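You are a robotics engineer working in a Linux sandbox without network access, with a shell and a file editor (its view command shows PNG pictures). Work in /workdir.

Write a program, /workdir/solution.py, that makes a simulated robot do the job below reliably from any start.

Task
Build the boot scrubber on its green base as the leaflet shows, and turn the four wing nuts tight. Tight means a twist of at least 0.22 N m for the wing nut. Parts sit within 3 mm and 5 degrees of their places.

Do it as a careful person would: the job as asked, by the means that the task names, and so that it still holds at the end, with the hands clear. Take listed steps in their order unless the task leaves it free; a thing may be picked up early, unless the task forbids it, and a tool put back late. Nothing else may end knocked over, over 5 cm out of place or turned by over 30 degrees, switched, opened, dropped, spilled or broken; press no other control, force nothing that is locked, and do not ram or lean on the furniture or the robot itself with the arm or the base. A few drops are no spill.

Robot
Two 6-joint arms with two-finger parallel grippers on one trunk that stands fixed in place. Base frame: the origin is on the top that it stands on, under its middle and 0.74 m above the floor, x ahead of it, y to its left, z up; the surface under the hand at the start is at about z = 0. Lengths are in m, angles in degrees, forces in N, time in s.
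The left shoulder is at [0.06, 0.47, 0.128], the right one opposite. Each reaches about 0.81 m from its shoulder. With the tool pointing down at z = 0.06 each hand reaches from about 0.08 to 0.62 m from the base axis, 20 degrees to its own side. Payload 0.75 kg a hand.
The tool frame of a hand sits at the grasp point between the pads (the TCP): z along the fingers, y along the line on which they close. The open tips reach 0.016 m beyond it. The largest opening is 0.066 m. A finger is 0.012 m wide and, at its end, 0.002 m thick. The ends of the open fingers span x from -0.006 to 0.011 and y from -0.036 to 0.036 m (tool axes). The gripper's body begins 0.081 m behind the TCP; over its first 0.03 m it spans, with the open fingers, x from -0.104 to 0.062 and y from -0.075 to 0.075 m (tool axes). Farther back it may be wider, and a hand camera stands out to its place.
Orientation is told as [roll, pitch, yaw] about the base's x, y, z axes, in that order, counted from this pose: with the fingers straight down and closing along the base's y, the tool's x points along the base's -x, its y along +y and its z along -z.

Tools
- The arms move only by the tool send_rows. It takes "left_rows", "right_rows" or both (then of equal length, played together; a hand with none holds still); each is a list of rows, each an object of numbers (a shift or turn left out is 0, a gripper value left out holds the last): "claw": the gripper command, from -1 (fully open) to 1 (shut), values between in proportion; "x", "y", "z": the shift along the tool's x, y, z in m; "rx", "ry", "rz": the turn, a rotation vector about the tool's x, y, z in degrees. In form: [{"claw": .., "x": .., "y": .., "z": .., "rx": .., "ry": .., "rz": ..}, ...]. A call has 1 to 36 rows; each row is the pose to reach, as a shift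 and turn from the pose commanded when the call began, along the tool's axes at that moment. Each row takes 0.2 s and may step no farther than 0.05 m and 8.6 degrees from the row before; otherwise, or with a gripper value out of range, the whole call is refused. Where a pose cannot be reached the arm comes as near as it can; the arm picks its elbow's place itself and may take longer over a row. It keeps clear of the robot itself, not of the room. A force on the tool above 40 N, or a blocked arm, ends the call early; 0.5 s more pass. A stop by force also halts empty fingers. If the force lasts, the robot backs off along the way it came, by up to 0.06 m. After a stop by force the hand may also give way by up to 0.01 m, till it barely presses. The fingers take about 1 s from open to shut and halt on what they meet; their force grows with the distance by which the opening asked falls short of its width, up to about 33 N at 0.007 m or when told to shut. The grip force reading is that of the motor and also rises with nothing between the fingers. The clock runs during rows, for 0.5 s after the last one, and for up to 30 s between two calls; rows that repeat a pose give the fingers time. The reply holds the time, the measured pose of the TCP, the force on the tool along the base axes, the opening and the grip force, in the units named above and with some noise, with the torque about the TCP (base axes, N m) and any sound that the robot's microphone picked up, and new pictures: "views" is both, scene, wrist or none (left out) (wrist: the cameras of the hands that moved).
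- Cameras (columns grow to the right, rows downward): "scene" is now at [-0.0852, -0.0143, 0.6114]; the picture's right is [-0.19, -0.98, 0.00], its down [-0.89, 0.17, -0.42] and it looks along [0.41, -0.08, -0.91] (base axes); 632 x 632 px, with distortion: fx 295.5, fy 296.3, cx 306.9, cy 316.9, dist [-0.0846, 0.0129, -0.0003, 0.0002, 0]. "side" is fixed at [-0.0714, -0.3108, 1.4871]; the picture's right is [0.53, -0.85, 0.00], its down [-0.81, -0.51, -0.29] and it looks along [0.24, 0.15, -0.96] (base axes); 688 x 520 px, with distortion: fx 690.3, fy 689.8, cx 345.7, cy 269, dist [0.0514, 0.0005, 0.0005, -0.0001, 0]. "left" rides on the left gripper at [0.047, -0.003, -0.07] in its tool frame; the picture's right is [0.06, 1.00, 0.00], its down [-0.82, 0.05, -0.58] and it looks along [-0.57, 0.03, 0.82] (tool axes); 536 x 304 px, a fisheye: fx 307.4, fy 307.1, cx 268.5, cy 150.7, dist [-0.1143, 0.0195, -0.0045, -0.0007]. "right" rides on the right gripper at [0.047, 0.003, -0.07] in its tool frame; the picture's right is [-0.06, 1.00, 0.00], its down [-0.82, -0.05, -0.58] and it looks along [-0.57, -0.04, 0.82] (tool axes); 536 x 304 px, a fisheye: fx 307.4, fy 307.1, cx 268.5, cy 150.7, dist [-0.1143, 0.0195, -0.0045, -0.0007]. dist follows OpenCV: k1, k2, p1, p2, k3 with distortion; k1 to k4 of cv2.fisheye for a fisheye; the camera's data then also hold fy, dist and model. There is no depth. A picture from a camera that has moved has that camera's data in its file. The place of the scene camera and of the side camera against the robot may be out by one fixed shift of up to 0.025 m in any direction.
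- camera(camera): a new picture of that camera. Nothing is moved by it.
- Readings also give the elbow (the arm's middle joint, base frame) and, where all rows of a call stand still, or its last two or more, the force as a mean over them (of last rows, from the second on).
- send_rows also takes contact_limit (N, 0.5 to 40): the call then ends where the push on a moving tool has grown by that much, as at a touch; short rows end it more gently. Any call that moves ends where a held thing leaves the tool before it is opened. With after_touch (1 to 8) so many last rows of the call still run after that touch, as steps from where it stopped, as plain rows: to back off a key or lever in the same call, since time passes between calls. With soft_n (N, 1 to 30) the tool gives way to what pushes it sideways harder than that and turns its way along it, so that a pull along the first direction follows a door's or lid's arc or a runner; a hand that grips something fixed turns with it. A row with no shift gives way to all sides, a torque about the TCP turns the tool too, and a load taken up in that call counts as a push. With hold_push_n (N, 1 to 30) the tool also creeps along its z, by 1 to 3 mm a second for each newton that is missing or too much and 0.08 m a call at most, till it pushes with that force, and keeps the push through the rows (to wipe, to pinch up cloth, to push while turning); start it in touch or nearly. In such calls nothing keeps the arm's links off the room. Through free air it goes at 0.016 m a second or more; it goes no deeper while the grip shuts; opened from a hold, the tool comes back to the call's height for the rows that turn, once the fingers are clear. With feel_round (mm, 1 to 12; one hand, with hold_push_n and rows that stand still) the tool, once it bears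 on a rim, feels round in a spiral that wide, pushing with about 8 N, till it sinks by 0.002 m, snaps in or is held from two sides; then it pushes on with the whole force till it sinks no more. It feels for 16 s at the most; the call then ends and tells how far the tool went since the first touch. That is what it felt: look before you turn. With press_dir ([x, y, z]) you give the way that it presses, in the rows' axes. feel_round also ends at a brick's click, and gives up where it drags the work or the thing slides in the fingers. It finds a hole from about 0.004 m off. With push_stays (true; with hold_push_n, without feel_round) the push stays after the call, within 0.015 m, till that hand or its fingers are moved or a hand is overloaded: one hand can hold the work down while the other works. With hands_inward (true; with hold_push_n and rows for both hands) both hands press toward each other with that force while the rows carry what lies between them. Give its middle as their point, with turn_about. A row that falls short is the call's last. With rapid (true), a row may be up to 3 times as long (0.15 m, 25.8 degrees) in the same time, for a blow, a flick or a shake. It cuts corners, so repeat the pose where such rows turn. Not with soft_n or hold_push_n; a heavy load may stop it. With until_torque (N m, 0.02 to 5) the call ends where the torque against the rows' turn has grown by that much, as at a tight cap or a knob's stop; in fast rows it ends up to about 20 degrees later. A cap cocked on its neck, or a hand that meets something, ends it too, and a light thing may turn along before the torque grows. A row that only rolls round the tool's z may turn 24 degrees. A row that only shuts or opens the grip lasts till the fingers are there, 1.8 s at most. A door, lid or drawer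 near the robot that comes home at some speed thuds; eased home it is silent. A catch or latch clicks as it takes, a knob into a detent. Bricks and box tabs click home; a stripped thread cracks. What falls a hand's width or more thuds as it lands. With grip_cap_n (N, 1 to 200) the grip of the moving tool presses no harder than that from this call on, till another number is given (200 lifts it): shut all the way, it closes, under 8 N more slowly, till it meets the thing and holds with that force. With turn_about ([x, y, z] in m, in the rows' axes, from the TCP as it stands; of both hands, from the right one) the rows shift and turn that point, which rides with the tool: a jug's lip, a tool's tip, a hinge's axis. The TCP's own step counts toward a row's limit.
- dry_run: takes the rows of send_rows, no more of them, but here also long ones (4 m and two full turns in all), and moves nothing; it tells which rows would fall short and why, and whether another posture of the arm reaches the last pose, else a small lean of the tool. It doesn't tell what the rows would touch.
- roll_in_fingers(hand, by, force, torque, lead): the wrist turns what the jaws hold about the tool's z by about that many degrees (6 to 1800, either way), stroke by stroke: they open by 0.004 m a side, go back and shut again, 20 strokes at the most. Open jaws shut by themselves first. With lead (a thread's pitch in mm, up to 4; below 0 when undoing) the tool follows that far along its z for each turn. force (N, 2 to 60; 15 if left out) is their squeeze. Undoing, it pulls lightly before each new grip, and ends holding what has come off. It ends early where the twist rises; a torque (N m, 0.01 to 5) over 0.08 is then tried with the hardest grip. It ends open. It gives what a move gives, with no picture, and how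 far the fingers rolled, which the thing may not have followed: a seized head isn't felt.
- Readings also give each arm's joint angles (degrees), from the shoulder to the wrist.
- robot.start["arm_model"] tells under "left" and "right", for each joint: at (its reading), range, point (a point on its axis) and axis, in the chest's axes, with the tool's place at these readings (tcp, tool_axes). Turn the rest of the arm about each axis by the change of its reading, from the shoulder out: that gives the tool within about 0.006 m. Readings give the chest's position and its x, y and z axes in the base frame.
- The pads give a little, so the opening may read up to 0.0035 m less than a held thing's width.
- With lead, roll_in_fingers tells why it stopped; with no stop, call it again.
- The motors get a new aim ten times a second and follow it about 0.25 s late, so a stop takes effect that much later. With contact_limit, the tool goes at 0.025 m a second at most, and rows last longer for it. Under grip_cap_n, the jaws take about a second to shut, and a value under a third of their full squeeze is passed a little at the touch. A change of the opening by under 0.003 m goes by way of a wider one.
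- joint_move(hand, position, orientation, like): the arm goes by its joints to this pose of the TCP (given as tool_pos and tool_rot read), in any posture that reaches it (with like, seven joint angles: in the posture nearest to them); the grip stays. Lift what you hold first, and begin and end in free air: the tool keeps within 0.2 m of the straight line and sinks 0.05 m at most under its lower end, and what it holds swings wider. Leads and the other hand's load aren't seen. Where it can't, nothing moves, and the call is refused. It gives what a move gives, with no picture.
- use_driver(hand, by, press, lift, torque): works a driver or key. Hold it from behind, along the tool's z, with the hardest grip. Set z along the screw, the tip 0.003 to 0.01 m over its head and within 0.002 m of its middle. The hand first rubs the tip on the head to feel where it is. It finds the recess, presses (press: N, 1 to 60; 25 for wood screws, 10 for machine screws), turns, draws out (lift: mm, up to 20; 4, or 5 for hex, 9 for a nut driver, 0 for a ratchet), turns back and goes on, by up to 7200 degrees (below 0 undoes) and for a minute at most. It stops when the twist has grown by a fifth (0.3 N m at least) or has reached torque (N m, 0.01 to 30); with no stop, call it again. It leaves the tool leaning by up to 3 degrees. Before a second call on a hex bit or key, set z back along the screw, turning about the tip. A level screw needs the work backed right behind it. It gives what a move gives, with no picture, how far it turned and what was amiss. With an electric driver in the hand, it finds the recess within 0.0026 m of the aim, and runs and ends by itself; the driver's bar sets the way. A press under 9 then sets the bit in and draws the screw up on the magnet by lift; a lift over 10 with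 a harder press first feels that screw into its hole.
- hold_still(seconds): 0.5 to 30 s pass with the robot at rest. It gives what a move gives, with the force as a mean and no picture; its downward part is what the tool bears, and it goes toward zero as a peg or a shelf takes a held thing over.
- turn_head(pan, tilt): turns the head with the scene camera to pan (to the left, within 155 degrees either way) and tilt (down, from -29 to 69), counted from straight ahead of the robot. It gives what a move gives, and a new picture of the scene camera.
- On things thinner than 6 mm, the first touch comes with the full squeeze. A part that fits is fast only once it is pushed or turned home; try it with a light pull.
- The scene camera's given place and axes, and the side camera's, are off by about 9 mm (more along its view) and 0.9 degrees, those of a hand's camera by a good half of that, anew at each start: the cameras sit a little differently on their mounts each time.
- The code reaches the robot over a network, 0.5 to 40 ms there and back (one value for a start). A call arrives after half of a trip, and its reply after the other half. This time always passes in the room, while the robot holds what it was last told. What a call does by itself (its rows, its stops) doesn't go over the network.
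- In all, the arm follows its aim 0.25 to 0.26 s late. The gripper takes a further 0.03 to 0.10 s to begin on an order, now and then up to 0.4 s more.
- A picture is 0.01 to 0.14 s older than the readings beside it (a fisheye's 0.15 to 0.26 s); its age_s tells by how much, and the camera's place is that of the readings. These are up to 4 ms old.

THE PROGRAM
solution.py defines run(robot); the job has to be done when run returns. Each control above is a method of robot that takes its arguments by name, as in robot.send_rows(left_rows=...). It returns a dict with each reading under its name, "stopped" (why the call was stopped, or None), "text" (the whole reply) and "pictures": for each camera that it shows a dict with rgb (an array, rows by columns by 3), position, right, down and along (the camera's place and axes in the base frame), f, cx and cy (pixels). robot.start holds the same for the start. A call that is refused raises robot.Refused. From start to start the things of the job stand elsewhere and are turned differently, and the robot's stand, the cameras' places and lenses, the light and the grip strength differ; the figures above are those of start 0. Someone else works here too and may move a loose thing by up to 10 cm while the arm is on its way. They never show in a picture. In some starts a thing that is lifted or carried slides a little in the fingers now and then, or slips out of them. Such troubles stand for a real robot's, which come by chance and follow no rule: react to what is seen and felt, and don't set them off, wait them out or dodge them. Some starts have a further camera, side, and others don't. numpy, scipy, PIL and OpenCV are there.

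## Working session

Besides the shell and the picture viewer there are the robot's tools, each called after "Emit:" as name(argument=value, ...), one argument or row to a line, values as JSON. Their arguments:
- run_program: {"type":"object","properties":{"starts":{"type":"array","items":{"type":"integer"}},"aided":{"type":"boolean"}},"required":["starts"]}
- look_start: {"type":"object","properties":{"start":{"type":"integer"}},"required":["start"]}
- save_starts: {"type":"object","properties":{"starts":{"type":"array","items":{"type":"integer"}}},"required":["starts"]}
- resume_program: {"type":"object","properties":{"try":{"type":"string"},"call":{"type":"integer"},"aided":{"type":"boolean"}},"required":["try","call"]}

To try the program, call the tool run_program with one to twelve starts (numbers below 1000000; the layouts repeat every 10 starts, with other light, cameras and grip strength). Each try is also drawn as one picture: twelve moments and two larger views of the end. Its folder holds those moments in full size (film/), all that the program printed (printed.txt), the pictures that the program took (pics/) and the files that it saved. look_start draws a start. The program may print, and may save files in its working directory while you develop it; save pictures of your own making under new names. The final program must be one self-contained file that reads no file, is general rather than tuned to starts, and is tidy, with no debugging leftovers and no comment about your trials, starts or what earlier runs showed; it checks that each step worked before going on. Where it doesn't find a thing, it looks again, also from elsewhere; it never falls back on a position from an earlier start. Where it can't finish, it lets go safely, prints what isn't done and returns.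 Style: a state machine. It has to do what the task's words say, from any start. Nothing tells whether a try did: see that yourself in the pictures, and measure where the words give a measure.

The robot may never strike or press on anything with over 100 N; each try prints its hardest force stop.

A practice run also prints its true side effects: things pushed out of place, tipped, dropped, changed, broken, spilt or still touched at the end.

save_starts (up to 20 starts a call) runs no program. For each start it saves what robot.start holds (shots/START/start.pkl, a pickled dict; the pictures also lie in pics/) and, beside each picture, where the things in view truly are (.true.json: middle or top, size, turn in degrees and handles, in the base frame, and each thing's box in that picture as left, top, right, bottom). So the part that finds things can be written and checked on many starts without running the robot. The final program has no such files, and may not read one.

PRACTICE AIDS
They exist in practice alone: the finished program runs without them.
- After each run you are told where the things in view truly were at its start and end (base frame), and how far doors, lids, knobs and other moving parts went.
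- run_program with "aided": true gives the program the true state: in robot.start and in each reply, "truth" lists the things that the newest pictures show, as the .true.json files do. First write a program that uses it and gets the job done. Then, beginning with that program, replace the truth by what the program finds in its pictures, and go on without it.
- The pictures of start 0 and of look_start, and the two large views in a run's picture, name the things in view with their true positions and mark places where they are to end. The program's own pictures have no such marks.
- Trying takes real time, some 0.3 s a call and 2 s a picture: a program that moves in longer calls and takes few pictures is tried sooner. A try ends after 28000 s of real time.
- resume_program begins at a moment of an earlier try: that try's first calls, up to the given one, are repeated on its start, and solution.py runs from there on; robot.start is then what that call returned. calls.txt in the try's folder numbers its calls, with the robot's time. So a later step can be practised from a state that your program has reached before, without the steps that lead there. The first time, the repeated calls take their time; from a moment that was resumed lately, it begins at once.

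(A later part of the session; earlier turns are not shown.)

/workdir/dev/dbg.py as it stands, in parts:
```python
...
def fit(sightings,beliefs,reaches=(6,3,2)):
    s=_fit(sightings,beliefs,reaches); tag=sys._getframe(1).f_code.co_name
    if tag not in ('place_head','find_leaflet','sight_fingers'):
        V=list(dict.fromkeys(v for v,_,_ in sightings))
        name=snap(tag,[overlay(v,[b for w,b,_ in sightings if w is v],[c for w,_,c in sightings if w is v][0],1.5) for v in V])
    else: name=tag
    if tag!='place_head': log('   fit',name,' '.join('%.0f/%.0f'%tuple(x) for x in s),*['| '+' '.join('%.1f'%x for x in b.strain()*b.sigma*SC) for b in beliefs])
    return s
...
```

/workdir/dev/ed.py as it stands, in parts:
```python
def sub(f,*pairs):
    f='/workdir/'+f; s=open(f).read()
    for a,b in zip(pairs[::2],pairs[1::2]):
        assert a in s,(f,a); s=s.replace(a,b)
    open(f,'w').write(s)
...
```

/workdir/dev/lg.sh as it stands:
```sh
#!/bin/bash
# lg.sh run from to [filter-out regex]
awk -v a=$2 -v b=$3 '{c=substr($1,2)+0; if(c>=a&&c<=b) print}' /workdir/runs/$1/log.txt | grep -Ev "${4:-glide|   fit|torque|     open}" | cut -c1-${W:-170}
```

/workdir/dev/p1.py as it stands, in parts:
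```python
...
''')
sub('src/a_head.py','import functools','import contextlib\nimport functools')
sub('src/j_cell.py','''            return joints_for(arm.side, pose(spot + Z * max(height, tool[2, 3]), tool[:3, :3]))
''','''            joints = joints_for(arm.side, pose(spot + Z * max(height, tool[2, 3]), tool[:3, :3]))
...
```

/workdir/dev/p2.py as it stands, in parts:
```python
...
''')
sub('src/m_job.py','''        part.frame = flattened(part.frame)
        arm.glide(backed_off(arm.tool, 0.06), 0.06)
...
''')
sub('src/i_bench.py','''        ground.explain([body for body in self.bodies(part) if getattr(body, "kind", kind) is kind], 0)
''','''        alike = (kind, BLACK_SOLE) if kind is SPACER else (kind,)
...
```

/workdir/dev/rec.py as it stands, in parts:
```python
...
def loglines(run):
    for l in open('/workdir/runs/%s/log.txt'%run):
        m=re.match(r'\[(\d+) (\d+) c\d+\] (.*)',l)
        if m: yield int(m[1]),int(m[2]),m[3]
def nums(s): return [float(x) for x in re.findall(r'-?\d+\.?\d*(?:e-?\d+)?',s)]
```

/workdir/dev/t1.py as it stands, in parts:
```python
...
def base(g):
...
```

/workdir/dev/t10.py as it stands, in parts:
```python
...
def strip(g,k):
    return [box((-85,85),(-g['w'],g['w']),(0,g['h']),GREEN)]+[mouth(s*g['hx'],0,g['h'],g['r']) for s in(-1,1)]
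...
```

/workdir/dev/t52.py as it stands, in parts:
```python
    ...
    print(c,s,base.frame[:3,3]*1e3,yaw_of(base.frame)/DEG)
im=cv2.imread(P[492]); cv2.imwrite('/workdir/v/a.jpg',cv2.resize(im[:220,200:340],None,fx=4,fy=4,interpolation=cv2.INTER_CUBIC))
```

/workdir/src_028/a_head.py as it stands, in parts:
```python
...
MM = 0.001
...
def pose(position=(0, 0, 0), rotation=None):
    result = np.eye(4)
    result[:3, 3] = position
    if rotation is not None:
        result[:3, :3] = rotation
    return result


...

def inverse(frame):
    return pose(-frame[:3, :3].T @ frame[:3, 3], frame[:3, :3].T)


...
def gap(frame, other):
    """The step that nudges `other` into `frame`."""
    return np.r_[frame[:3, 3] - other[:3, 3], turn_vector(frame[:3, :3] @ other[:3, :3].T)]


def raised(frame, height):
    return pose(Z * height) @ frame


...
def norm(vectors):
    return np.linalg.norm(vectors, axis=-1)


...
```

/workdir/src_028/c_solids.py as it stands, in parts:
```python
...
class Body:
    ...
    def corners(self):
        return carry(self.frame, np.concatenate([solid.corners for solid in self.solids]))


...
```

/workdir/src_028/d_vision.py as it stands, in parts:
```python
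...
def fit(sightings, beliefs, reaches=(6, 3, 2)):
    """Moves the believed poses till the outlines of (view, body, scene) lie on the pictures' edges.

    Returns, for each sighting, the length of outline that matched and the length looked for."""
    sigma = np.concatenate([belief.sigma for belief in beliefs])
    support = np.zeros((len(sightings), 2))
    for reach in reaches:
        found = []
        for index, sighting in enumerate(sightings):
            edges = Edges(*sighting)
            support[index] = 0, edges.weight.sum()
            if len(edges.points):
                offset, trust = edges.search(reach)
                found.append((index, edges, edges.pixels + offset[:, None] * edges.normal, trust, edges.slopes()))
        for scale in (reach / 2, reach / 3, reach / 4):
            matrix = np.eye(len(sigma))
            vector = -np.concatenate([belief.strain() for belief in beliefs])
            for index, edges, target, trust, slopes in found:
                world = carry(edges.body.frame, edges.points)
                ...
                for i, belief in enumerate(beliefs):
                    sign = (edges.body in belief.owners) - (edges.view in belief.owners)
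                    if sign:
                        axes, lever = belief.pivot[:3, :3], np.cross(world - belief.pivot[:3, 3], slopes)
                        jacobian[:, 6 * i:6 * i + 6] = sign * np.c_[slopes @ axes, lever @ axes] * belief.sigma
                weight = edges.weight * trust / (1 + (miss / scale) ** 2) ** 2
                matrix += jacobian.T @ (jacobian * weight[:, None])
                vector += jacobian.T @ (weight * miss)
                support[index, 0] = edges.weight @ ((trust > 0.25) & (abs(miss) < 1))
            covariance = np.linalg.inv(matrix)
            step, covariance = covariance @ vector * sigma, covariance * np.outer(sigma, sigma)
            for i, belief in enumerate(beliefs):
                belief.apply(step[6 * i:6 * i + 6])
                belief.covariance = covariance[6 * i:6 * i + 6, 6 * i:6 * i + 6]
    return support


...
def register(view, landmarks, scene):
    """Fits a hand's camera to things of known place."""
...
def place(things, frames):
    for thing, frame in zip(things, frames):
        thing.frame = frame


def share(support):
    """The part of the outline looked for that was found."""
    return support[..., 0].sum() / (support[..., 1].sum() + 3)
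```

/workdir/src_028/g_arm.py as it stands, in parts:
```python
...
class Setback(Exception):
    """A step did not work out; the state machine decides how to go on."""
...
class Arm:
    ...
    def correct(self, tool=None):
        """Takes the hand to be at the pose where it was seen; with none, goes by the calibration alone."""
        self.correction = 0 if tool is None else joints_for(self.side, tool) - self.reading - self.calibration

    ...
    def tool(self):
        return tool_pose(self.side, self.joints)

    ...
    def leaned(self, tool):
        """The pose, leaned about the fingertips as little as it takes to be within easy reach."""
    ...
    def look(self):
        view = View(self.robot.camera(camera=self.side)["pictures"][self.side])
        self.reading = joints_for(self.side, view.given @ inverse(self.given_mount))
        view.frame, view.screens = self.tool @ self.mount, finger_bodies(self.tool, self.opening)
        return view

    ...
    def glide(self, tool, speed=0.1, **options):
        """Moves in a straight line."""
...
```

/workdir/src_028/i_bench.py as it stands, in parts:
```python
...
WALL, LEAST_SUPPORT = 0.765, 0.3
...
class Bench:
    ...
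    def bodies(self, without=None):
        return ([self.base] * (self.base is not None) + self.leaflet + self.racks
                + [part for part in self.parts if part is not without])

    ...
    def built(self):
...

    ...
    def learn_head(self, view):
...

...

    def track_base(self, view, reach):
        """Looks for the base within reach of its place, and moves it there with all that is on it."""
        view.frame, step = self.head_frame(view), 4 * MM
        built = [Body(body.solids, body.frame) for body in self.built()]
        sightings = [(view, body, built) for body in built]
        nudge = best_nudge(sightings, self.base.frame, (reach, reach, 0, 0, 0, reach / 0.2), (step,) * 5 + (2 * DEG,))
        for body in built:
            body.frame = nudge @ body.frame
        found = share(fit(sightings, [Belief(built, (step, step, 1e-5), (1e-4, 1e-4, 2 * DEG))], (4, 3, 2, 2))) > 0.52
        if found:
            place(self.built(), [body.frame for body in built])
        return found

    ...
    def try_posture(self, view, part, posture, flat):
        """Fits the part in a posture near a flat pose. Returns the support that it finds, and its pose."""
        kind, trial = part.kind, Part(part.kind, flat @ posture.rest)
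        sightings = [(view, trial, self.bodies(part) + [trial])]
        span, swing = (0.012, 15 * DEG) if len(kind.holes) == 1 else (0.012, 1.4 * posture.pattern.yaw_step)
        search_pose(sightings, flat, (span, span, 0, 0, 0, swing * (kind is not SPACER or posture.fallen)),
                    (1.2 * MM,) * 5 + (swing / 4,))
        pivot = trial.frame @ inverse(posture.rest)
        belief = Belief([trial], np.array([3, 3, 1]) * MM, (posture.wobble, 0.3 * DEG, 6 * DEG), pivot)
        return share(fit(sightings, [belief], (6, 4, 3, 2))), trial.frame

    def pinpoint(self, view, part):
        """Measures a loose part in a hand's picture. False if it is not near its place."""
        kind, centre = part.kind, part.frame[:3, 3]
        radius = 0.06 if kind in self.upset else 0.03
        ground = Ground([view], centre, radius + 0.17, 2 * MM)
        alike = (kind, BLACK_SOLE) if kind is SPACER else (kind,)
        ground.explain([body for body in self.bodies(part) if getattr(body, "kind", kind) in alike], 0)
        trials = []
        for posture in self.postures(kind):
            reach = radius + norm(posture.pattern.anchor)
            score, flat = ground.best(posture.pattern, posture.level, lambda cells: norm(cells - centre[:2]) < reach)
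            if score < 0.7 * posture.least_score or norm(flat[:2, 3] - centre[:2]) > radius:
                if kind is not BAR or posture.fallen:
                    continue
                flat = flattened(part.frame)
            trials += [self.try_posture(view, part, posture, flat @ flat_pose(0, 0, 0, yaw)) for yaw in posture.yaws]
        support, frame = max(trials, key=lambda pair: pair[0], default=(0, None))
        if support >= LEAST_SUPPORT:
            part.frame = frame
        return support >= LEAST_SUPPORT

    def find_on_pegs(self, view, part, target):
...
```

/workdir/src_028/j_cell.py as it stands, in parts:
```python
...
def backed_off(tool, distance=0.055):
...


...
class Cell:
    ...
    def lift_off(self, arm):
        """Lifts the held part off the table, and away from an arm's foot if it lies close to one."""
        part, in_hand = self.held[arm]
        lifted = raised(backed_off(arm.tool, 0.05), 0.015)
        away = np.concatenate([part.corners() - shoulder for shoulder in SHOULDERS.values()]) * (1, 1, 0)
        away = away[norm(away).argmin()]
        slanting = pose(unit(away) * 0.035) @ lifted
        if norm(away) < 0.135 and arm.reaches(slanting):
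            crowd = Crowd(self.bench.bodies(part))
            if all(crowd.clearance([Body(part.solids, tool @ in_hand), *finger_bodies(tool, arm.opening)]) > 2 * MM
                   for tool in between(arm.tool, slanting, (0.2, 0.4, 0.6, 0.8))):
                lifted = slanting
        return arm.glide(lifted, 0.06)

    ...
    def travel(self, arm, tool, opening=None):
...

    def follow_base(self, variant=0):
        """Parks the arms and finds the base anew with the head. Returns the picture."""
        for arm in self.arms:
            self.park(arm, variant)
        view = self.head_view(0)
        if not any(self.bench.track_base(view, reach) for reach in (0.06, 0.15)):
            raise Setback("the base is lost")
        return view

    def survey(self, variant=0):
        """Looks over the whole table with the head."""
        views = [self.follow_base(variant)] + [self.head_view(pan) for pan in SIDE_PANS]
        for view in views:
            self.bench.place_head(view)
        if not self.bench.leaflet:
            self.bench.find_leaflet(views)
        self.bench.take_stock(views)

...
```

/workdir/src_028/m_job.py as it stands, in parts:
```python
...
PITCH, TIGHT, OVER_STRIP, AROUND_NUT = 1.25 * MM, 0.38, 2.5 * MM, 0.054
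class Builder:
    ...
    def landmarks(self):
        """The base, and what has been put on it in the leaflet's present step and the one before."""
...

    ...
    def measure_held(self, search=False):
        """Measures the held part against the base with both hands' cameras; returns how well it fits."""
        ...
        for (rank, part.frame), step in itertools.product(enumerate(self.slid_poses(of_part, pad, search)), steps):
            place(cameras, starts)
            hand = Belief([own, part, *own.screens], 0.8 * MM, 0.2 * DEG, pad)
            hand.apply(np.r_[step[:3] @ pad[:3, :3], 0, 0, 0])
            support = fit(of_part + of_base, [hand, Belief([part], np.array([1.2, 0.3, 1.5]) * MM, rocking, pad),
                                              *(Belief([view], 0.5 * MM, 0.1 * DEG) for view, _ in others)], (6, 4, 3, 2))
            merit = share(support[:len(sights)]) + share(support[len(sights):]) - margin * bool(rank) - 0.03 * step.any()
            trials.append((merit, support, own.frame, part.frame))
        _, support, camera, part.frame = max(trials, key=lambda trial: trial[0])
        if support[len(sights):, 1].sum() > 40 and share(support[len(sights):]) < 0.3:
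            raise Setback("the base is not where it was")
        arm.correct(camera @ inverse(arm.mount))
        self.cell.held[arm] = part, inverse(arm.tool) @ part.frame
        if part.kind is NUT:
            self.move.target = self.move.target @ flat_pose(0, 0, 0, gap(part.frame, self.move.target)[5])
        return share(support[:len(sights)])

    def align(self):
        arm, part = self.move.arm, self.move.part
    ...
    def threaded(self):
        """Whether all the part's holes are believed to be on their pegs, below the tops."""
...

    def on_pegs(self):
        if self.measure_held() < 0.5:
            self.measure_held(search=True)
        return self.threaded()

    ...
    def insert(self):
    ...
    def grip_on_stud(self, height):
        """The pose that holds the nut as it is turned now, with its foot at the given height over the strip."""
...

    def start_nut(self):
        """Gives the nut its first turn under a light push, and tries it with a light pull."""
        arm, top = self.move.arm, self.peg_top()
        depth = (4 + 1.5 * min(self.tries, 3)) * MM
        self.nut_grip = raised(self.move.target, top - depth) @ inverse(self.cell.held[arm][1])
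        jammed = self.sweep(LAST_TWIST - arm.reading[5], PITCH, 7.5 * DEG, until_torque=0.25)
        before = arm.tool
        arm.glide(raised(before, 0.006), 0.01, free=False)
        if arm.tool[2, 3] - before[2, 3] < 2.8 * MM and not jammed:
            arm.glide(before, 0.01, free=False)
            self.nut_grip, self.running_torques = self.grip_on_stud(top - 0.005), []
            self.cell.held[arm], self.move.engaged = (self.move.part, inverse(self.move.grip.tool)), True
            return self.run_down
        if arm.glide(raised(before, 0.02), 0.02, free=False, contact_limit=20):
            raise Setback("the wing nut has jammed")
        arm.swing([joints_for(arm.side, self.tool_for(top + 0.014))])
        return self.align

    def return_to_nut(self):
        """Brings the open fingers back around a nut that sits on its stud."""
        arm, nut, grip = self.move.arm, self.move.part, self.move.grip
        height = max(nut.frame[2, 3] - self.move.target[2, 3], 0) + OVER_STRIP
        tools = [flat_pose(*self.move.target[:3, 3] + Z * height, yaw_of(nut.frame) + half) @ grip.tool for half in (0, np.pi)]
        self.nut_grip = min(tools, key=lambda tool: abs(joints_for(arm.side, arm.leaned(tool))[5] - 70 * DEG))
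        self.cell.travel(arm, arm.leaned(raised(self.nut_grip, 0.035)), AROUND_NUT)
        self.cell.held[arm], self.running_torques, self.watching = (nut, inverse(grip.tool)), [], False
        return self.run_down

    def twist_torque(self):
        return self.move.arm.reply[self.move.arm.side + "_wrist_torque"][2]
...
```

```bash
cd /workdir; cat dev/ed.py; python3 - <<'EOF'
import sys; sys.path.insert(0,'dev')
from ed import *
sub('src/a_head.py','''def inverse(frame):
    return pose(-frame[:3, :3].T @ frame[:3, 3], frame[:3, :3].T)
''','''def inverse(frame):
    return np.linalg.inv(frame)
''')
sub('src/d_vision.py','''    Returns, for each sighting, the length of outline that matched and the length looked for."""''',
'''    Returns, for each sighting, the lengths of outline that matched, that was looked for and that nearly matched."""''',
'support = np.zeros((len(sightings), 2))','support = np.zeros((len(sightings), 3))',
'support[index] = 0, edges.weight.sum()','support[index] = 0, edges.weight.sum(), 0',
'support[index, 0] = edges.weight @ ((trust > 0.25) & (abs(miss) < 1))',
'support[index, ::2] = edges.weight @ ((trust > 0.25)[:, None] & (abs(miss)[:, None] < (1, 2.5)))',
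'''def share(support):
    """The part of the outline looked for that was found."""
    return support[..., 0].sum() / (support[..., 1].sum() + 3)''',
'''def share(support, nearly=False):
    """The part of the outline looked for that was found."""
    return support[..., 2 * nearly].sum() / (support[..., 1].sum() + 3)''')
sub('src/i_bench.py','''    def track_base(self, view, reach):
        """Looks for the base within reach of its place, and moves it there with all that is on it."""''',
'''    def track_base(self, view, reach, least):
        """Looks for the base within reach of its place, and moves it there with all that is on it.

        A move of less than `least` is put down to the head's camera instead."""''',
'''        if found:
            place(self.built(), [body.frame for body in built])
        return found''','''        if found and norm(built[0].corners() - self.base.corners()).max() < least:
            view.frame = self.base.frame @ inverse(built[0].frame) @ view.frame
            self.learn_head(view)
        elif found:
            place(self.built(), [body.frame for body in built])
        return found''',
'return share(fit(sightings, [belief], (6, 4, 3, 2))), trial.frame','return fit(sightings, [belief], (6, 4, 3, 2)), trial.frame',
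'''        support, frame = max(trials, key=lambda pair: pair[0], default=(0, None))
        if support >= LEAST_SUPPORT:
            part.frame = frame
        return support >= LEAST_SUPPORT
''','''        trials = [(share(support) + share(support, nearly=True), frame)
                  for support, frame in trials if share(support) >= LEAST_SUPPORT]
        if trials:
            part.frame = max(trials, key=lambda pair: pair[0])[1]
        return bool(trials)
''')
sub('src/j_cell.py','''    def follow_base(self, variant=0):''','''    def follow_base(self, variant, least=0.0):''',
'self.bench.track_base(view, reach) for','self.bench.track_base(view, reach, least) for',
'[self.follow_base(variant)] +','[self.follow_base(variant, 4 * MM)] +',
'lifted = raised(backed_off(arm.tool, 0.05), 0.015)','lifted = arm.leaned(raised(backed_off(arm.tool, 0.05), 0.015))')
sub('src/m_job.py','''        _, support, camera, part.frame = max(trials, key=lambda trial: trial[0])
        if support[len(sights):, 1].sum() > 40 and share(support[len(sights):]) < 0.3:
            raise Setback("the base is not where it was")
''','''        _, support, camera, part.frame = max(trials, key=lambda trial: trial[0])
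        seen, around = np.split(support, [len(sights)])
        lost = around[:, 1].sum() > 40 and share(around) < 0.3
        if not search and (lost or share(seen) < 0.5):
            return self.measure_held(search=True)
        if lost:
            raise Setback("the base is not where it was")
''','''        return share(support[:len(sights)])

    def align''','''        return share(seen)

    def align''',
'''        if self.measure_held() < 0.5:
            self.measure_held(search=True)
        return self.threaded()''','''        self.measure_held()
        return self.threaded()''',
'''            if self.measure_held() < 0.5:
                self.measure_held(search=True)
            height''','''            self.measure_held()
            height''',
'''        arm.glide(raised(before, 0.006), 0.01, free=False)
        if arm.tool[2, 3] - before[2, 3] < 2.8 * MM and not jammed:
            arm.glide(before, 0.01, free=False)
            self.nut_grip, self.running_torques = self.grip_on_stud(top - 0.005), []
            self.cell.held[arm], self.move.engaged = (self.move.part, inverse(self.move.grip.tool)), True
            return self.run_down
        if arm.glide(raised(before, 0.02), 0.02, free=False, contact_limit=20):
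            raise Setback("the wing nut has jammed")
''','''        for pull, give in ((0.006, 2.8 * MM), (0.02, 0.012)):
            if arm.glide(raised(before, pull), 0.01, free=False, contact_limit=20):
                raise Setback("the wing nut has jammed")
            if arm.tool[2, 3] - before[2, 3] < give and not jammed:
                arm.glide(before, 0.01, free=False)
                self.nut_grip, self.running_torques = self.grip_on_stud(top - 0.005), []
                self.cell.held[arm], self.move.engaged = (self.move.part, inverse(self.move.grip.tool)), True
                return self.run_down
''',
'''        self.cell.travel(arm, arm.leaned(raised(self.nut_grip, 0.035)), AROUND_NUT)
''','''        self.cell.travel(arm, arm.leaned(raised(self.nut_grip, 0.035)), AROUND_NUT)
        view = arm.look()
        register(view, self.landmarks() + [nut], self.bench.bodies())
        arm.correct(view.frame @ inverse(arm.mount))
''')
sub('dev/dbg.py',"' '.join('%.0f/%.0f'%tuple(x) for x in s)","' '.join('%.0f/%.0f'%tuple(x[:2]) for x in s)")
EOF
grep -n "support\[" src/*.py; grep -n "contact_limit" src/m_job.py | head -20
```

```text
def sub(f,*pairs):
    f='/workdir/'+f; s=open(f).read()
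    for a,b in zip(pairs[::2],pairs[1::2]):
        assert a in s,(f,a); s=s.replace(a,b)
    open(f,'w').write(s)
def between(f,a,b,new):
    f='/workdir/'+f; s=open(f).read(); i=s.index(a); j=s.index(b,i+1) if b else len(s); open(f,'w').write(s[:i]+new+s[j:])
src/d_vision.py:213:            support[index] = 0, edges.weight.sum(), 0
src/d_vision.py:232:                support[index, ::2] = edges.weight @ ((trust > 0.25)[:, None] & (abs(miss)[:, None] < (1, 2.5)))
src/d_vision.py:296:    return support[..., 2 * nearly].sum() / (support[..., 1].sum() + 3)
src/i_bench.py:136:        if support[0, 1] < 12 and colours > 0.5:
src/m_job.py:329:            merit = share(support[:len(sights)]) + share(support[len(sights):]) - margin * bool(rank) - 0.03 * step.any()
src/m_job.py:521:        if share(support[:len(sights)]) < 0.25 or max(norm(miss[:, :2]).max(), miss[:, 2].max()) > 4.5 * MM:
166:        if arm.glide(backed_off(tool, 0.005), 0.03, contact_limit=20):
224:        if not arm.glide(self.tool_for(0.005), 0.03, free=False, contact_limit=20):
242:        arm.glide(tool, 0.015, free=False, contact_limit=15)
243:        arm.glide(pose(self.move.pull) @ tool, 0.025, free=False, contact_limit=20)
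399:            if not arm.glide(self.tool_for(0.003), 0.03, free=False, contact_limit=20):
433:            if arm.glide(raised(before, pull), 0.01, free=False, contact_limit=20):
467:        if arm.glide(arm.leaned(self.nut_grip), 0.025, contact_limit=20):
595:                arm.glide(low, 0.03, free=False, contact_limit=15)
```

```bash
cd /workdir; sed -i 's/if arm.glide(raised(before, pull), 0.01, free=False, contact_limit=20):/if arm.glide(raised(before, pull), 0.01, free=False, contact_limit=30):/' src/m_job.py; W=150 dev/lg.sh 028_start70 338 352 "register|fit" ; echo; W=150 dev/lg.sh 028_start78 586 597 "register|fit"; echo; grep -h "still_there False" -B3 runs/028_start7[12369]/log.txt | cut -c1-150
```

```text
[338 804 c52]   held 0.84 True from target [  1.7   0.7 108.3   0.1   0.1  -0.1] in hand [-1.3 -0.5 -0.2  0.4 -0.2  0.1]
[338 804 c52] == insert
[339 808 c52]      glide r z 158.4 err [ 0.2  0.4  1.5  0.2 -0.1 -0.1] F [6.1, 4.9, 0.0] o 3.4 
[340 810 c52]      glide r z 155.4 err [ 0.8  0.7 -1.7 -0.   0.  -0.1] F [1.8, 1.5, 2.8] o 3.4 
[341 812 c52]      glide r z 155.4 err [-0.7  0.4  1.3 -0.1 -0.1  0.1] F [4.2, 4.4, 0.9] o 3.4 
[342 813 c52]      glide r z 155.4 err [-0.7 -0.7 -0.6 -0.1  0.1  0.2] F [1.0, 1.9, -0.9] o 3.4 
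[343 814 c52]      glide r z 155.4 err [ 0.4 -0.4 -0.5  0.2  0.1 -0. ] F [-3.2, -1.5, -2.4] o 3.4 
[344 816 c52]      glide r z 147.9 err [ 0.4  0.3 -0.8  0.1  0.1 -0.1] F [1.1, 1.4, 0.4] o 3.4 
[346 816 c53]   held 0.85 True from target [ 0.8  0.2 92.8  0.2  0.1 -0.1] in hand [-2.1 -0.5 -0.1  0.4 -0.5  0. ]
[346 816 c53]   on_pegs True
[346 816 c53] == lower
[347 820 c53] !! send_rows stopped in row 11 (right hand): the force on the tool changed by as much as was asked; the {} []
[347 820 c53]      glide r z 57.5 err [-1.  -1.5 69.2 -0.2  0.4 -0. ] F [-0.7, 0.7, -4.7] o 3.4 STOP
[349 820 c54]   held 0.85 True from target [-0.6 -1.4 71.8 -1.3  0.5 -0. ] in hand [-3.  -0.4 -0.1  0.6  0.5  0. ]
[350 828 c54]   FEEL (np.float64(0.06780103621952427), 0.0015)
[351 833 c54]      glide r z 57.5 err [-0.4 -0.7  4.7 -0.9  0.9 -0.2] F [0.6, -0.1, 1.5] o 3.4 
[352 836 c54]      glide r z 53.0 err [-0.1 -0.8  4.6 -0.9  0.5 -0. ] F [0.4, -0.5, 0.2] o 3.4 

[586 1334 c102]      glide r z 161.6 err [ 0.6 -0.4 -1.1 -0.2 -0.2  0.1] F [1.6, 1.1, -0.4] o 33.5 
[587 1335 c102]      glide r z 161.6 err [-0.5 -0.5  0.2 -0.3  0.1 -0. ] F [-0.4, -0.1, -3.2] o 33.5 
[588 1336 c102]      glide r z 161.6 err [ 0.   0.4  0.8  0.1 -0.2 -0. ] F [2.2, 3.0, -1.9] o 33.5 
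[589 1339 c102]      glide r z 154.1 err [ 0.2 -0.6  0.5  0.1 -0.   0.1] F [0.6, 0.2, 0.1] o 33.5 
[591 1339 c102]   held 0.83 True from target [ 0.1  1.  54.8  0.4  0.   0.1] in hand [ 0.5 -0.2  2.  -0.1  0.1 -0.1]
[591 1339 c102]   on_pegs True
[591 1339 c102] == lower
[592 1342 c102] !! send_rows stopped in row 9 (right hand): the force on the tool changed by as much as was asked; the  {} []
[592 1342 c102]      glide r z 102.6 err [-0.5 -1.5 36.8  0.  -0.1  0.3] F [-0.4, -1.6, -2.7] o 33.5 STOP
[594 1342 c103]   held 0.87 True from target [-0.8 -0.  40.4 -0.1  0.4  0. ] in hand [ 0.8  0.   2.4  0.3 -0.4  0. ]
[595 1351 c103]   FEEL (np.float64(0.0364469098912764), 0.0015)
[596 1354 c103]      glide r z 102.3 err [-0.3 -0.4 -0.7 -0.4  0.5 -0.4] F [0.8, 0.6, 0.9] o 33.5 
[597 1355 c103]      glide r z 97.8 err [ 0.2 -0.   1.6 -0.3  0.1 -0.2] F [0.6, -0.6, 8.6] o 33.5 

[91 208 c20] == grasp left black sole brush seat 0 tilt 0 at [299. 489.   1.] 65 to [267.  31.]
[93 211 c20]    fit d093_8_still_there.jpg 0/68 | 0.0 0.0 0.0 0.0 -0.0 0.0
[93 211 c20]    agree -0.86 still_there
[93 211 c20]   still_there False
--
[125 271 c24] == grasp left red sole brush seat 0 tilt 8 at [286. 230.  -0.] 162 to [309. -71.]
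[127 275 c24]    fit d127_1_still_there.jpg 9/34 | -0.3 -1.1 0.0 0.0 -0.0 0.7
[127 275 c24]    agree 0.85 still_there
[127 275 c24]   still_there False
--
[90 200 c18] == grasp left red sole brush seat 0 tilt 0 at [549. 171.  -0.] 143 to [312. 127.]
[92 204 c18]    fit d092_6_still_there.jpg 7/24 | -0.2 -0.3 -0.0 0.0 -0.0 -0.5
[92 204 c18]    agree 0.21 still_there
[92 204 c18]   still_there False
--
[172 363 c33] == grasp left red sole brush seat 0 tilt 8 at [603. 130.  -0.] 143 to [312. 127.]
[174 367 c33]    fit d174_1_still_there.jpg 8/26 | -0.1 0.3 -0.0 -0.0 -0.0 -0.1
[174 367 c33]    agree 0.90 still_there
[174 367 c33]   still_there False
--
[160 324 c26] == grasp left red sole brush seat 1 tilt 0 at [244. 614.   1.] 147 to [315. 172.]
[162 327 c26]    fit d162_8_still_there.jpg 0/42 | 0.0 0.0 0.0 0.0 0.0 0.0
[162 327 c26]    agree -1.00 still_there
[162 327 c26]   still_there False
```

```bash
cd /workdir; python3 - <<'EOF'
import sys; sys.path.insert(0,'dev')
from ed import *
sub('src/i_bench.py','''        if support[0, 1] < 12 and colours > 0.5:
            part.frame = start
            return True
        if share(support) > 0.3 and colours > 0.2 and norm(gap(part.frame, start)[:3]) < 5 * MM:
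            return True
        part.frame = start
        return False
''','''        few, near = support[0, 1] < 12, norm(gap(part.frame, start)[:3]) < 5 * MM
        if share(support) > 0.3 and colours > 0.2 and near and not (few and colours > 0.5):
            return True
        part.frame = start
        return colours > (0.5 if few else 0.8) and (few or near)
''')
EOF
cat > dev/t65.py <<'EOF'
from rec import *
for d in sorted(glob.glob('/workdir/runs/%s_start*'%sys.argv[1])):
    run=os.path.basename(d); out=[]; st=None; T=[]
    for c,t,s in loglines(run):
        if s.startswith('== '):
            new=s.split()[1]
            if new=='start_nut': T=[]; k=0
            if st=='tighten' and new=='verify': out.append('n%d fr%.2f t%.2f/%.2f'%(len(T),np.median(T),U[-2],U[-1]))
            if new=='tighten': U=[]
            st=new
        if s.strip().startswith('torque'): (T if st=='run_down' else U).append(nums(s)[0])
    print(run[-2:],' | '.join(out))
EOF
cd dev; python3 t65.py 028; python3 - <<'EOF'
import cv2,numpy as np
ims=[cv2.imread('/workdir/runs/028_start%d/film.png'%s)[600:1000,120:520] for s in (70,71,72,73,75,76,77,78,79)]
import glob
print(sorted(glob.glob('/workdir/runs/028_start70/film/*'))[-4:])
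EOF
```

```text
70 n12 fr0.09 t0.65/0.46 | n11 fr0.10 t0.58/0.47 | n12 fr0.08 t0.60/0.45 | n12 fr0.06 t0.62/0.49
71 n11 fr0.06 t0.58/0.44 | n11 fr0.09 t0.54/0.43 | n11 fr0.09 t0.60/0.44 | n11 fr0.08 t0.63/0.44
72 n12 fr0.12 t0.61/0.49 | n11 fr0.10 t0.57/0.50 | n11 fr0.10 t0.55/0.43 | n11 fr0.08 t0.67/0.47
73 n11 fr0.08 t0.63/0.45 | n11 fr0.11 t0.65/0.48 | n11 fr0.09 t0.63/0.48 | n11 fr0.13 t0.59/0.47
74 
75 n11 fr0.10 t0.59/0.44 | n11 fr0.10 t0.53/0.47 | n11 fr0.10 t0.58/0.46 | n11 fr0.09 t0.65/0.45
76 n11 fr0.10 t0.65/0.45 | n11 fr0.07 t0.66/0.44 | n11 fr0.10 t0.57/0.44 | n11 fr0.09 t0.57/0.44
77 n12 fr0.10 t0.60/0.47 | n11 fr0.10 t0.58/0.44 | n12 fr0.09 t0.55/0.46 | n13 fr0.08 t0.60/0.46
78 n11 fr0.08 t0.53/0.43 | n12 fr0.09 t0.63/0.45 | n11 fr0.09 t0.54/0.46 | n12 fr0.09 t0.61/0.48
79 n11 fr0.09 t0.68/0.47 | n11 fr0.09 t0.60/0.45 | n11 fr0.10 t0.64/0.44 | n11 fr0.09 t0.67/0.43
['/workdir/runs/028_start70/film/08_1618s.png', '/workdir/runs/028_start70/film/09_1943s.png', '/workdir/runs/028_start70/film/10_2377s.png', '/workdir/runs/028_start70/film/11_2772s.png']
```

```bash
cd /workdir; cat > dev/ends.py <<'EOF'
import cv2,numpy as np,glob,sys
ims=[]
for d in sorted(glob.glob('/workdir/runs/%s_start*'%sys.argv[1])):
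    im=cv2.imread(sorted(glob.glob(d+'/film/*'))[-1]); hsv=cv2.cvtColor(im,cv2.COLOR_BGR2HSV)
    m=cv2.GaussianBlur((((hsv[...,0]<6)|(hsv[...,0]>172))&(hsv[...,1]>140)&(hsv[...,2]>35)).astype(np.float32),(0,0),12)
    y,x=np.unravel_index(m.argmax(),m.shape); im=np.pad(im,((90,90),(90,90),(0,0)))[y+10:y+150,x:x+180]
    im=cv2.resize(im,None,fx=2.2,fy=2.2,interpolation=cv2.INTER_CUBIC); cv2.putText(im,d.split('start')[-1],(5,25),0,0.9,(255,255,255),2); ims.append(im)
while len(ims)%4: ims.append(ims[0]*0)
cv2.imwrite('/workdir/v/a.jpg',np.vstack([np.hstack(ims[i:i+4]) for i in range(0,len(ims),4)]))
EOF
python3 dev/ends.py 028
```

```text
(no output)
```

View /workdir/v/a.jpg

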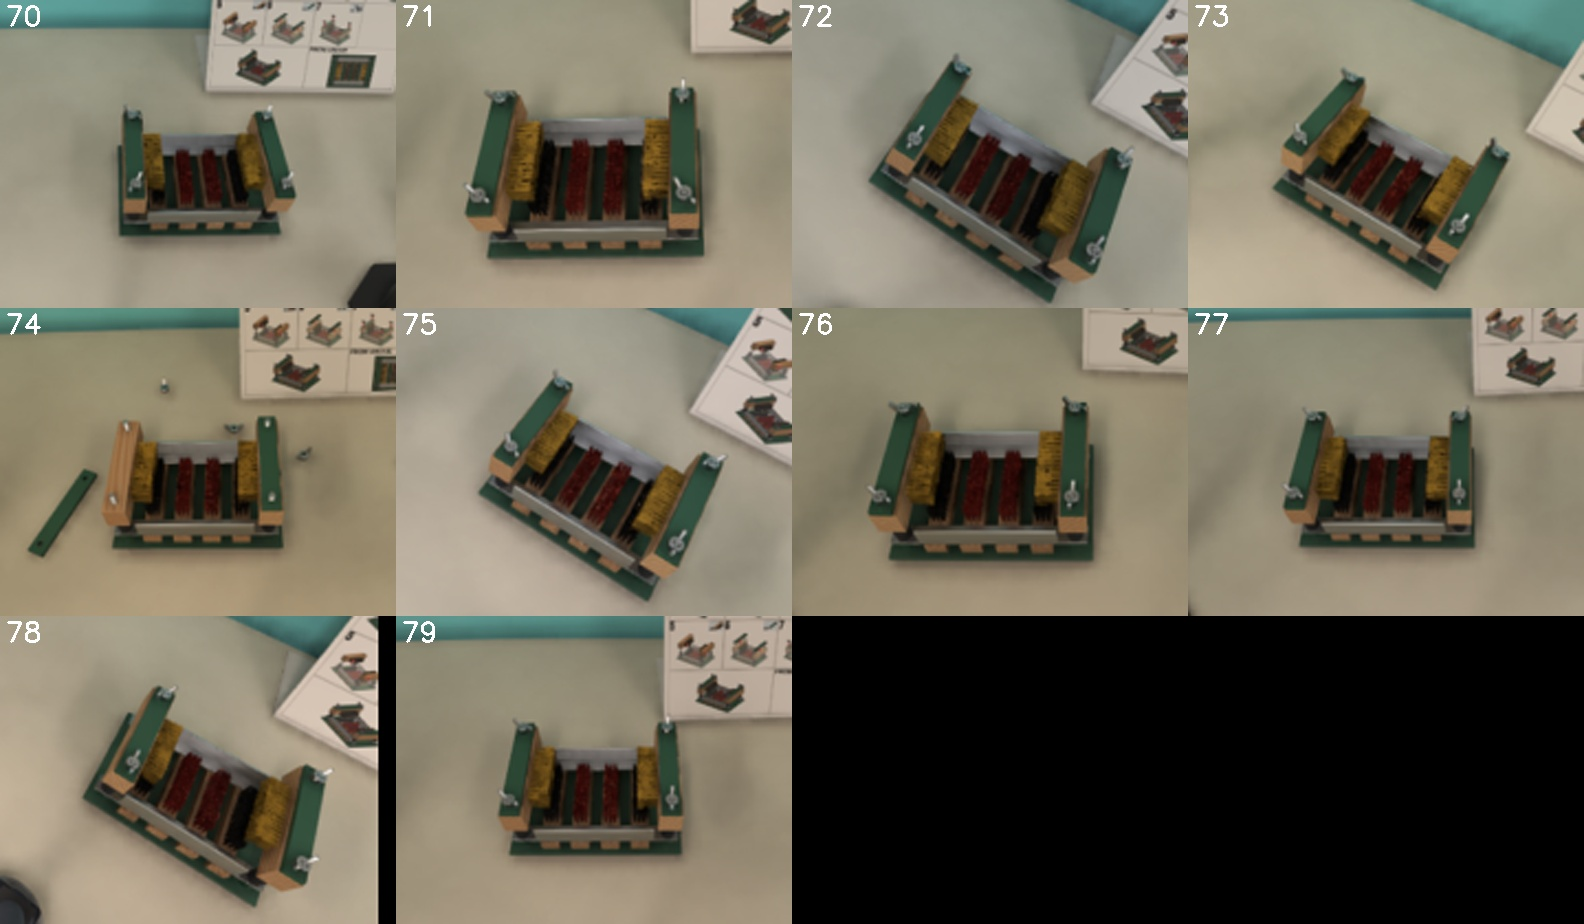

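```bash
cd /workdir; ls; ls dev; wc -l src/*; diff -r src_028 src | head -400
```

```text
dev
pics
runs
shots
solution.py
src
src_020
src_022
src_024
src_028
start0
v
ba.py
base4.pkl
base4b.pkl
dbg.py
e1.py
e10.py
e11.py
e12.py
e13.py
e14.py
e15.py
e2.py
e3.py
e4.py
e5.py
e6.py
e7.py
e8.py
e9.py
ed.py
ends.py
exp_head.py
geo.py
kin.py
lg.sh
lib.py
mk.py
mont.py
nutcases.pkl
p1.py
p2.py
rec.py
t1.py
t10.py
t11.py
t12.py
t13.py
t14.py
t15.py
t16.py
t17.py
t18.py
t19.py
t2.py
t20.py
t21.py
t22.py
t23.py
t24.py
t25.py
t26.py
t27.py
t28.py
t29.py
t3.py
t30.py
t31.py
t32.py
t33.py
t34.py
t35.py
t36.py
t37.py
t4.py
t40.py
t41.py
t42.py
t43.py
t44.py
t45.py
t46.py
t47.py
t48.py
t49.py
t5.py
t50.py
t51.py
t52.py
t53.py
t54.py
t55.py
t56.py
t57.py
t58.py
t59.py
t6.py
t60.py
t61.py
t62.py
t63.py
t64.py
t65.py
t7.py
t8.py
t9.py
    84 src/a_head.py
    51 src/b_kinematics.py
   121 src/c_solids.py
   298 src/d_vision.py
    65 src/e_parts.py
   209 src/f_search.py
   195 src/g_arm.py
   133 src/h_kinds.py
   219 src/i_bench.py
   345 src/j_cell.py
   167 src/k_plan.py
   613 src/m_job.py
  2500 total
diff -r src_028/a_head.py src/a_head.py
43c43
<     return pose(-frame[:3, :3].T @ frame[:3, 3], frame[:3, :3].T)
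---
>     return np.linalg.inv(frame)
diff -r src_028/d_vision.py src/d_vision.py
206c206
<     Returns, for each sighting, the length of outline that matched and the length looked for."""
---
>     Returns, for each sighting, the lengths of outline that matched, that was looked for and that nearly matched."""
208c208
<     support = np.zeros((len(sightings), 2))
---
>     support = np.zeros((len(sightings), 3))
213c213
<             support[index] = 0, edges.weight.sum()
---
>             support[index] = 0, edges.weight.sum(), 0
232c232
<                 support[index, 0] = edges.weight @ ((trust > 0.25) & (abs(miss) < 1))
---
>                 support[index, ::2] = edges.weight @ ((trust > 0.25)[:, None] & (abs(miss)[:, None] < (1, 2.5)))
294c294
< def share(support):
---
> def share(support, nearly=False):
296c296
<     return support[..., 0].sum() / (support[..., 1].sum() + 3)
---
>     return support[..., 2 * nearly].sum() / (support[..., 1].sum() + 3)
diff -r src_028/i_bench.py src/i_bench.py
62,63c62,65
<     def track_base(self, view, reach):
<         """Looks for the base within reach of its place, and moves it there with all that is on it."""
---
>     def track_base(self, view, reach, least):
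>         """Looks for the base within reach of its place, and moves it there with all that is on it.
> 
>         A move of less than `least` is put down to the head's camera instead."""
71c73,76
<         if found:
---
>         if found and norm(built[0].corners() - self.base.corners()).max() < least:
>             view.frame = self.base.frame @ inverse(built[0].frame) @ view.frame
>             self.learn_head(view)
>         elif found:
131,134c136,137
<         if support[0, 1] < 12 and colours > 0.5:
<             part.frame = start
<             return True
<         if share(support) > 0.3 and colours > 0.2 and norm(gap(part.frame, start)[:3]) < 5 * MM:
---
>         few, near = support[0, 1] < 12, norm(gap(part.frame, start)[:3]) < 5 * MM
>         if share(support) > 0.3 and colours > 0.2 and near and not (few and colours > 0.5):
137c140
<         return False
---
>         return colours > (0.5 if few else 0.8) and (few or near)
148c151
<         return share(fit(sightings, [belief], (6, 4, 3, 2))), trial.frame
---
>         return fit(sightings, [belief], (6, 4, 3, 2)), trial.frame
166,169c169,173
<         support, frame = max(trials, key=lambda pair: pair[0], default=(0, None))
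<         if support >= LEAST_SUPPORT:
<             part.frame = frame
<         return support >= LEAST_SUPPORT
---
>         trials = [(share(support) + share(support, nearly=True), frame)
>                   for support, frame in trials if share(support) >= LEAST_SUPPORT]
>         if trials:
>             part.frame = max(trials, key=lambda pair: pair[0])[1]
>         return bool(trials)
diff -r src_028/j_cell.py src/j_cell.py
54c54
<         lifted = raised(backed_off(arm.tool, 0.05), 0.015)
---
>         lifted = arm.leaned(raised(backed_off(arm.tool, 0.05), 0.015))
162c162
<     def follow_base(self, variant=0):
---
>     def follow_base(self, variant, least=0.0):
167c167
<         if not any(self.bench.track_base(view, reach) for reach in (0.06, 0.15)):
---
>         if not any(self.bench.track_base(view, reach, least) for reach in (0.06, 0.15)):
173c173
<         views = [self.follow_base(variant)] + [self.head_view(pan) for pan in SIDE_PANS]
---
>         views = [self.follow_base(variant, 4 * MM)] + [self.head_view(pan) for pan in SIDE_PANS]
diff -r src_028/m_job.py src/m_job.py
332c332,336
<         if support[len(sights):, 1].sum() > 40 and share(support[len(sights):]) < 0.3:
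---
>         seen, around = np.split(support, [len(sights)])
>         lost = around[:, 1].sum() > 40 and share(around) < 0.3
>         if not search and (lost or share(seen) < 0.5):
>             return self.measure_held(search=True)
>         if lost:
338c342
<         return share(support[:len(sights)])
---
>         return share(seen)
364,365c368
<         if self.measure_held() < 0.5:
<             self.measure_held(search=True)
---
>         self.measure_held()
398,399c401
<             if self.measure_held() < 0.5:
<                 self.measure_held(search=True)
---
>             self.measure_held()
430,437c432,439
<         arm.glide(raised(before, 0.006), 0.01, free=False)
<         if arm.tool[2, 3] - before[2, 3] < 2.8 * MM and not jammed:
<             arm.glide(before, 0.01, free=False)
<             self.nut_grip, self.running_torques = self.grip_on_stud(top - 0.005), []
<             self.cell.held[arm], self.move.engaged = (self.move.part, inverse(self.move.grip.tool)), True
<             return self.run_down
<         if arm.glide(raised(before, 0.02), 0.02, free=False, contact_limit=20):
<             raise Setback("the wing nut has jammed")
---
>         for pull, give in ((0.006, 2.8 * MM), (0.02, 0.012)):
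>             if arm.glide(raised(before, pull), 0.01, free=False, contact_limit=30):
>                 raise Setback("the wing nut has jammed")
>             if arm.tool[2, 3] - before[2, 3] < give and not jammed:
>                 arm.glide(before, 0.01, free=False)
>                 self.nut_grip, self.running_torques = self.grip_on_stud(top - 0.005), []
>                 self.cell.held[arm], self.move.engaged = (self.move.part, inverse(self.move.grip.tool)), True
>                 return self.run_down
447a450,452
>         view = arm.look()
>         register(view, self.landmarks() + [nut], self.bench.bodies())
>         arm.correct(view.frame @ inverse(arm.mount))
```

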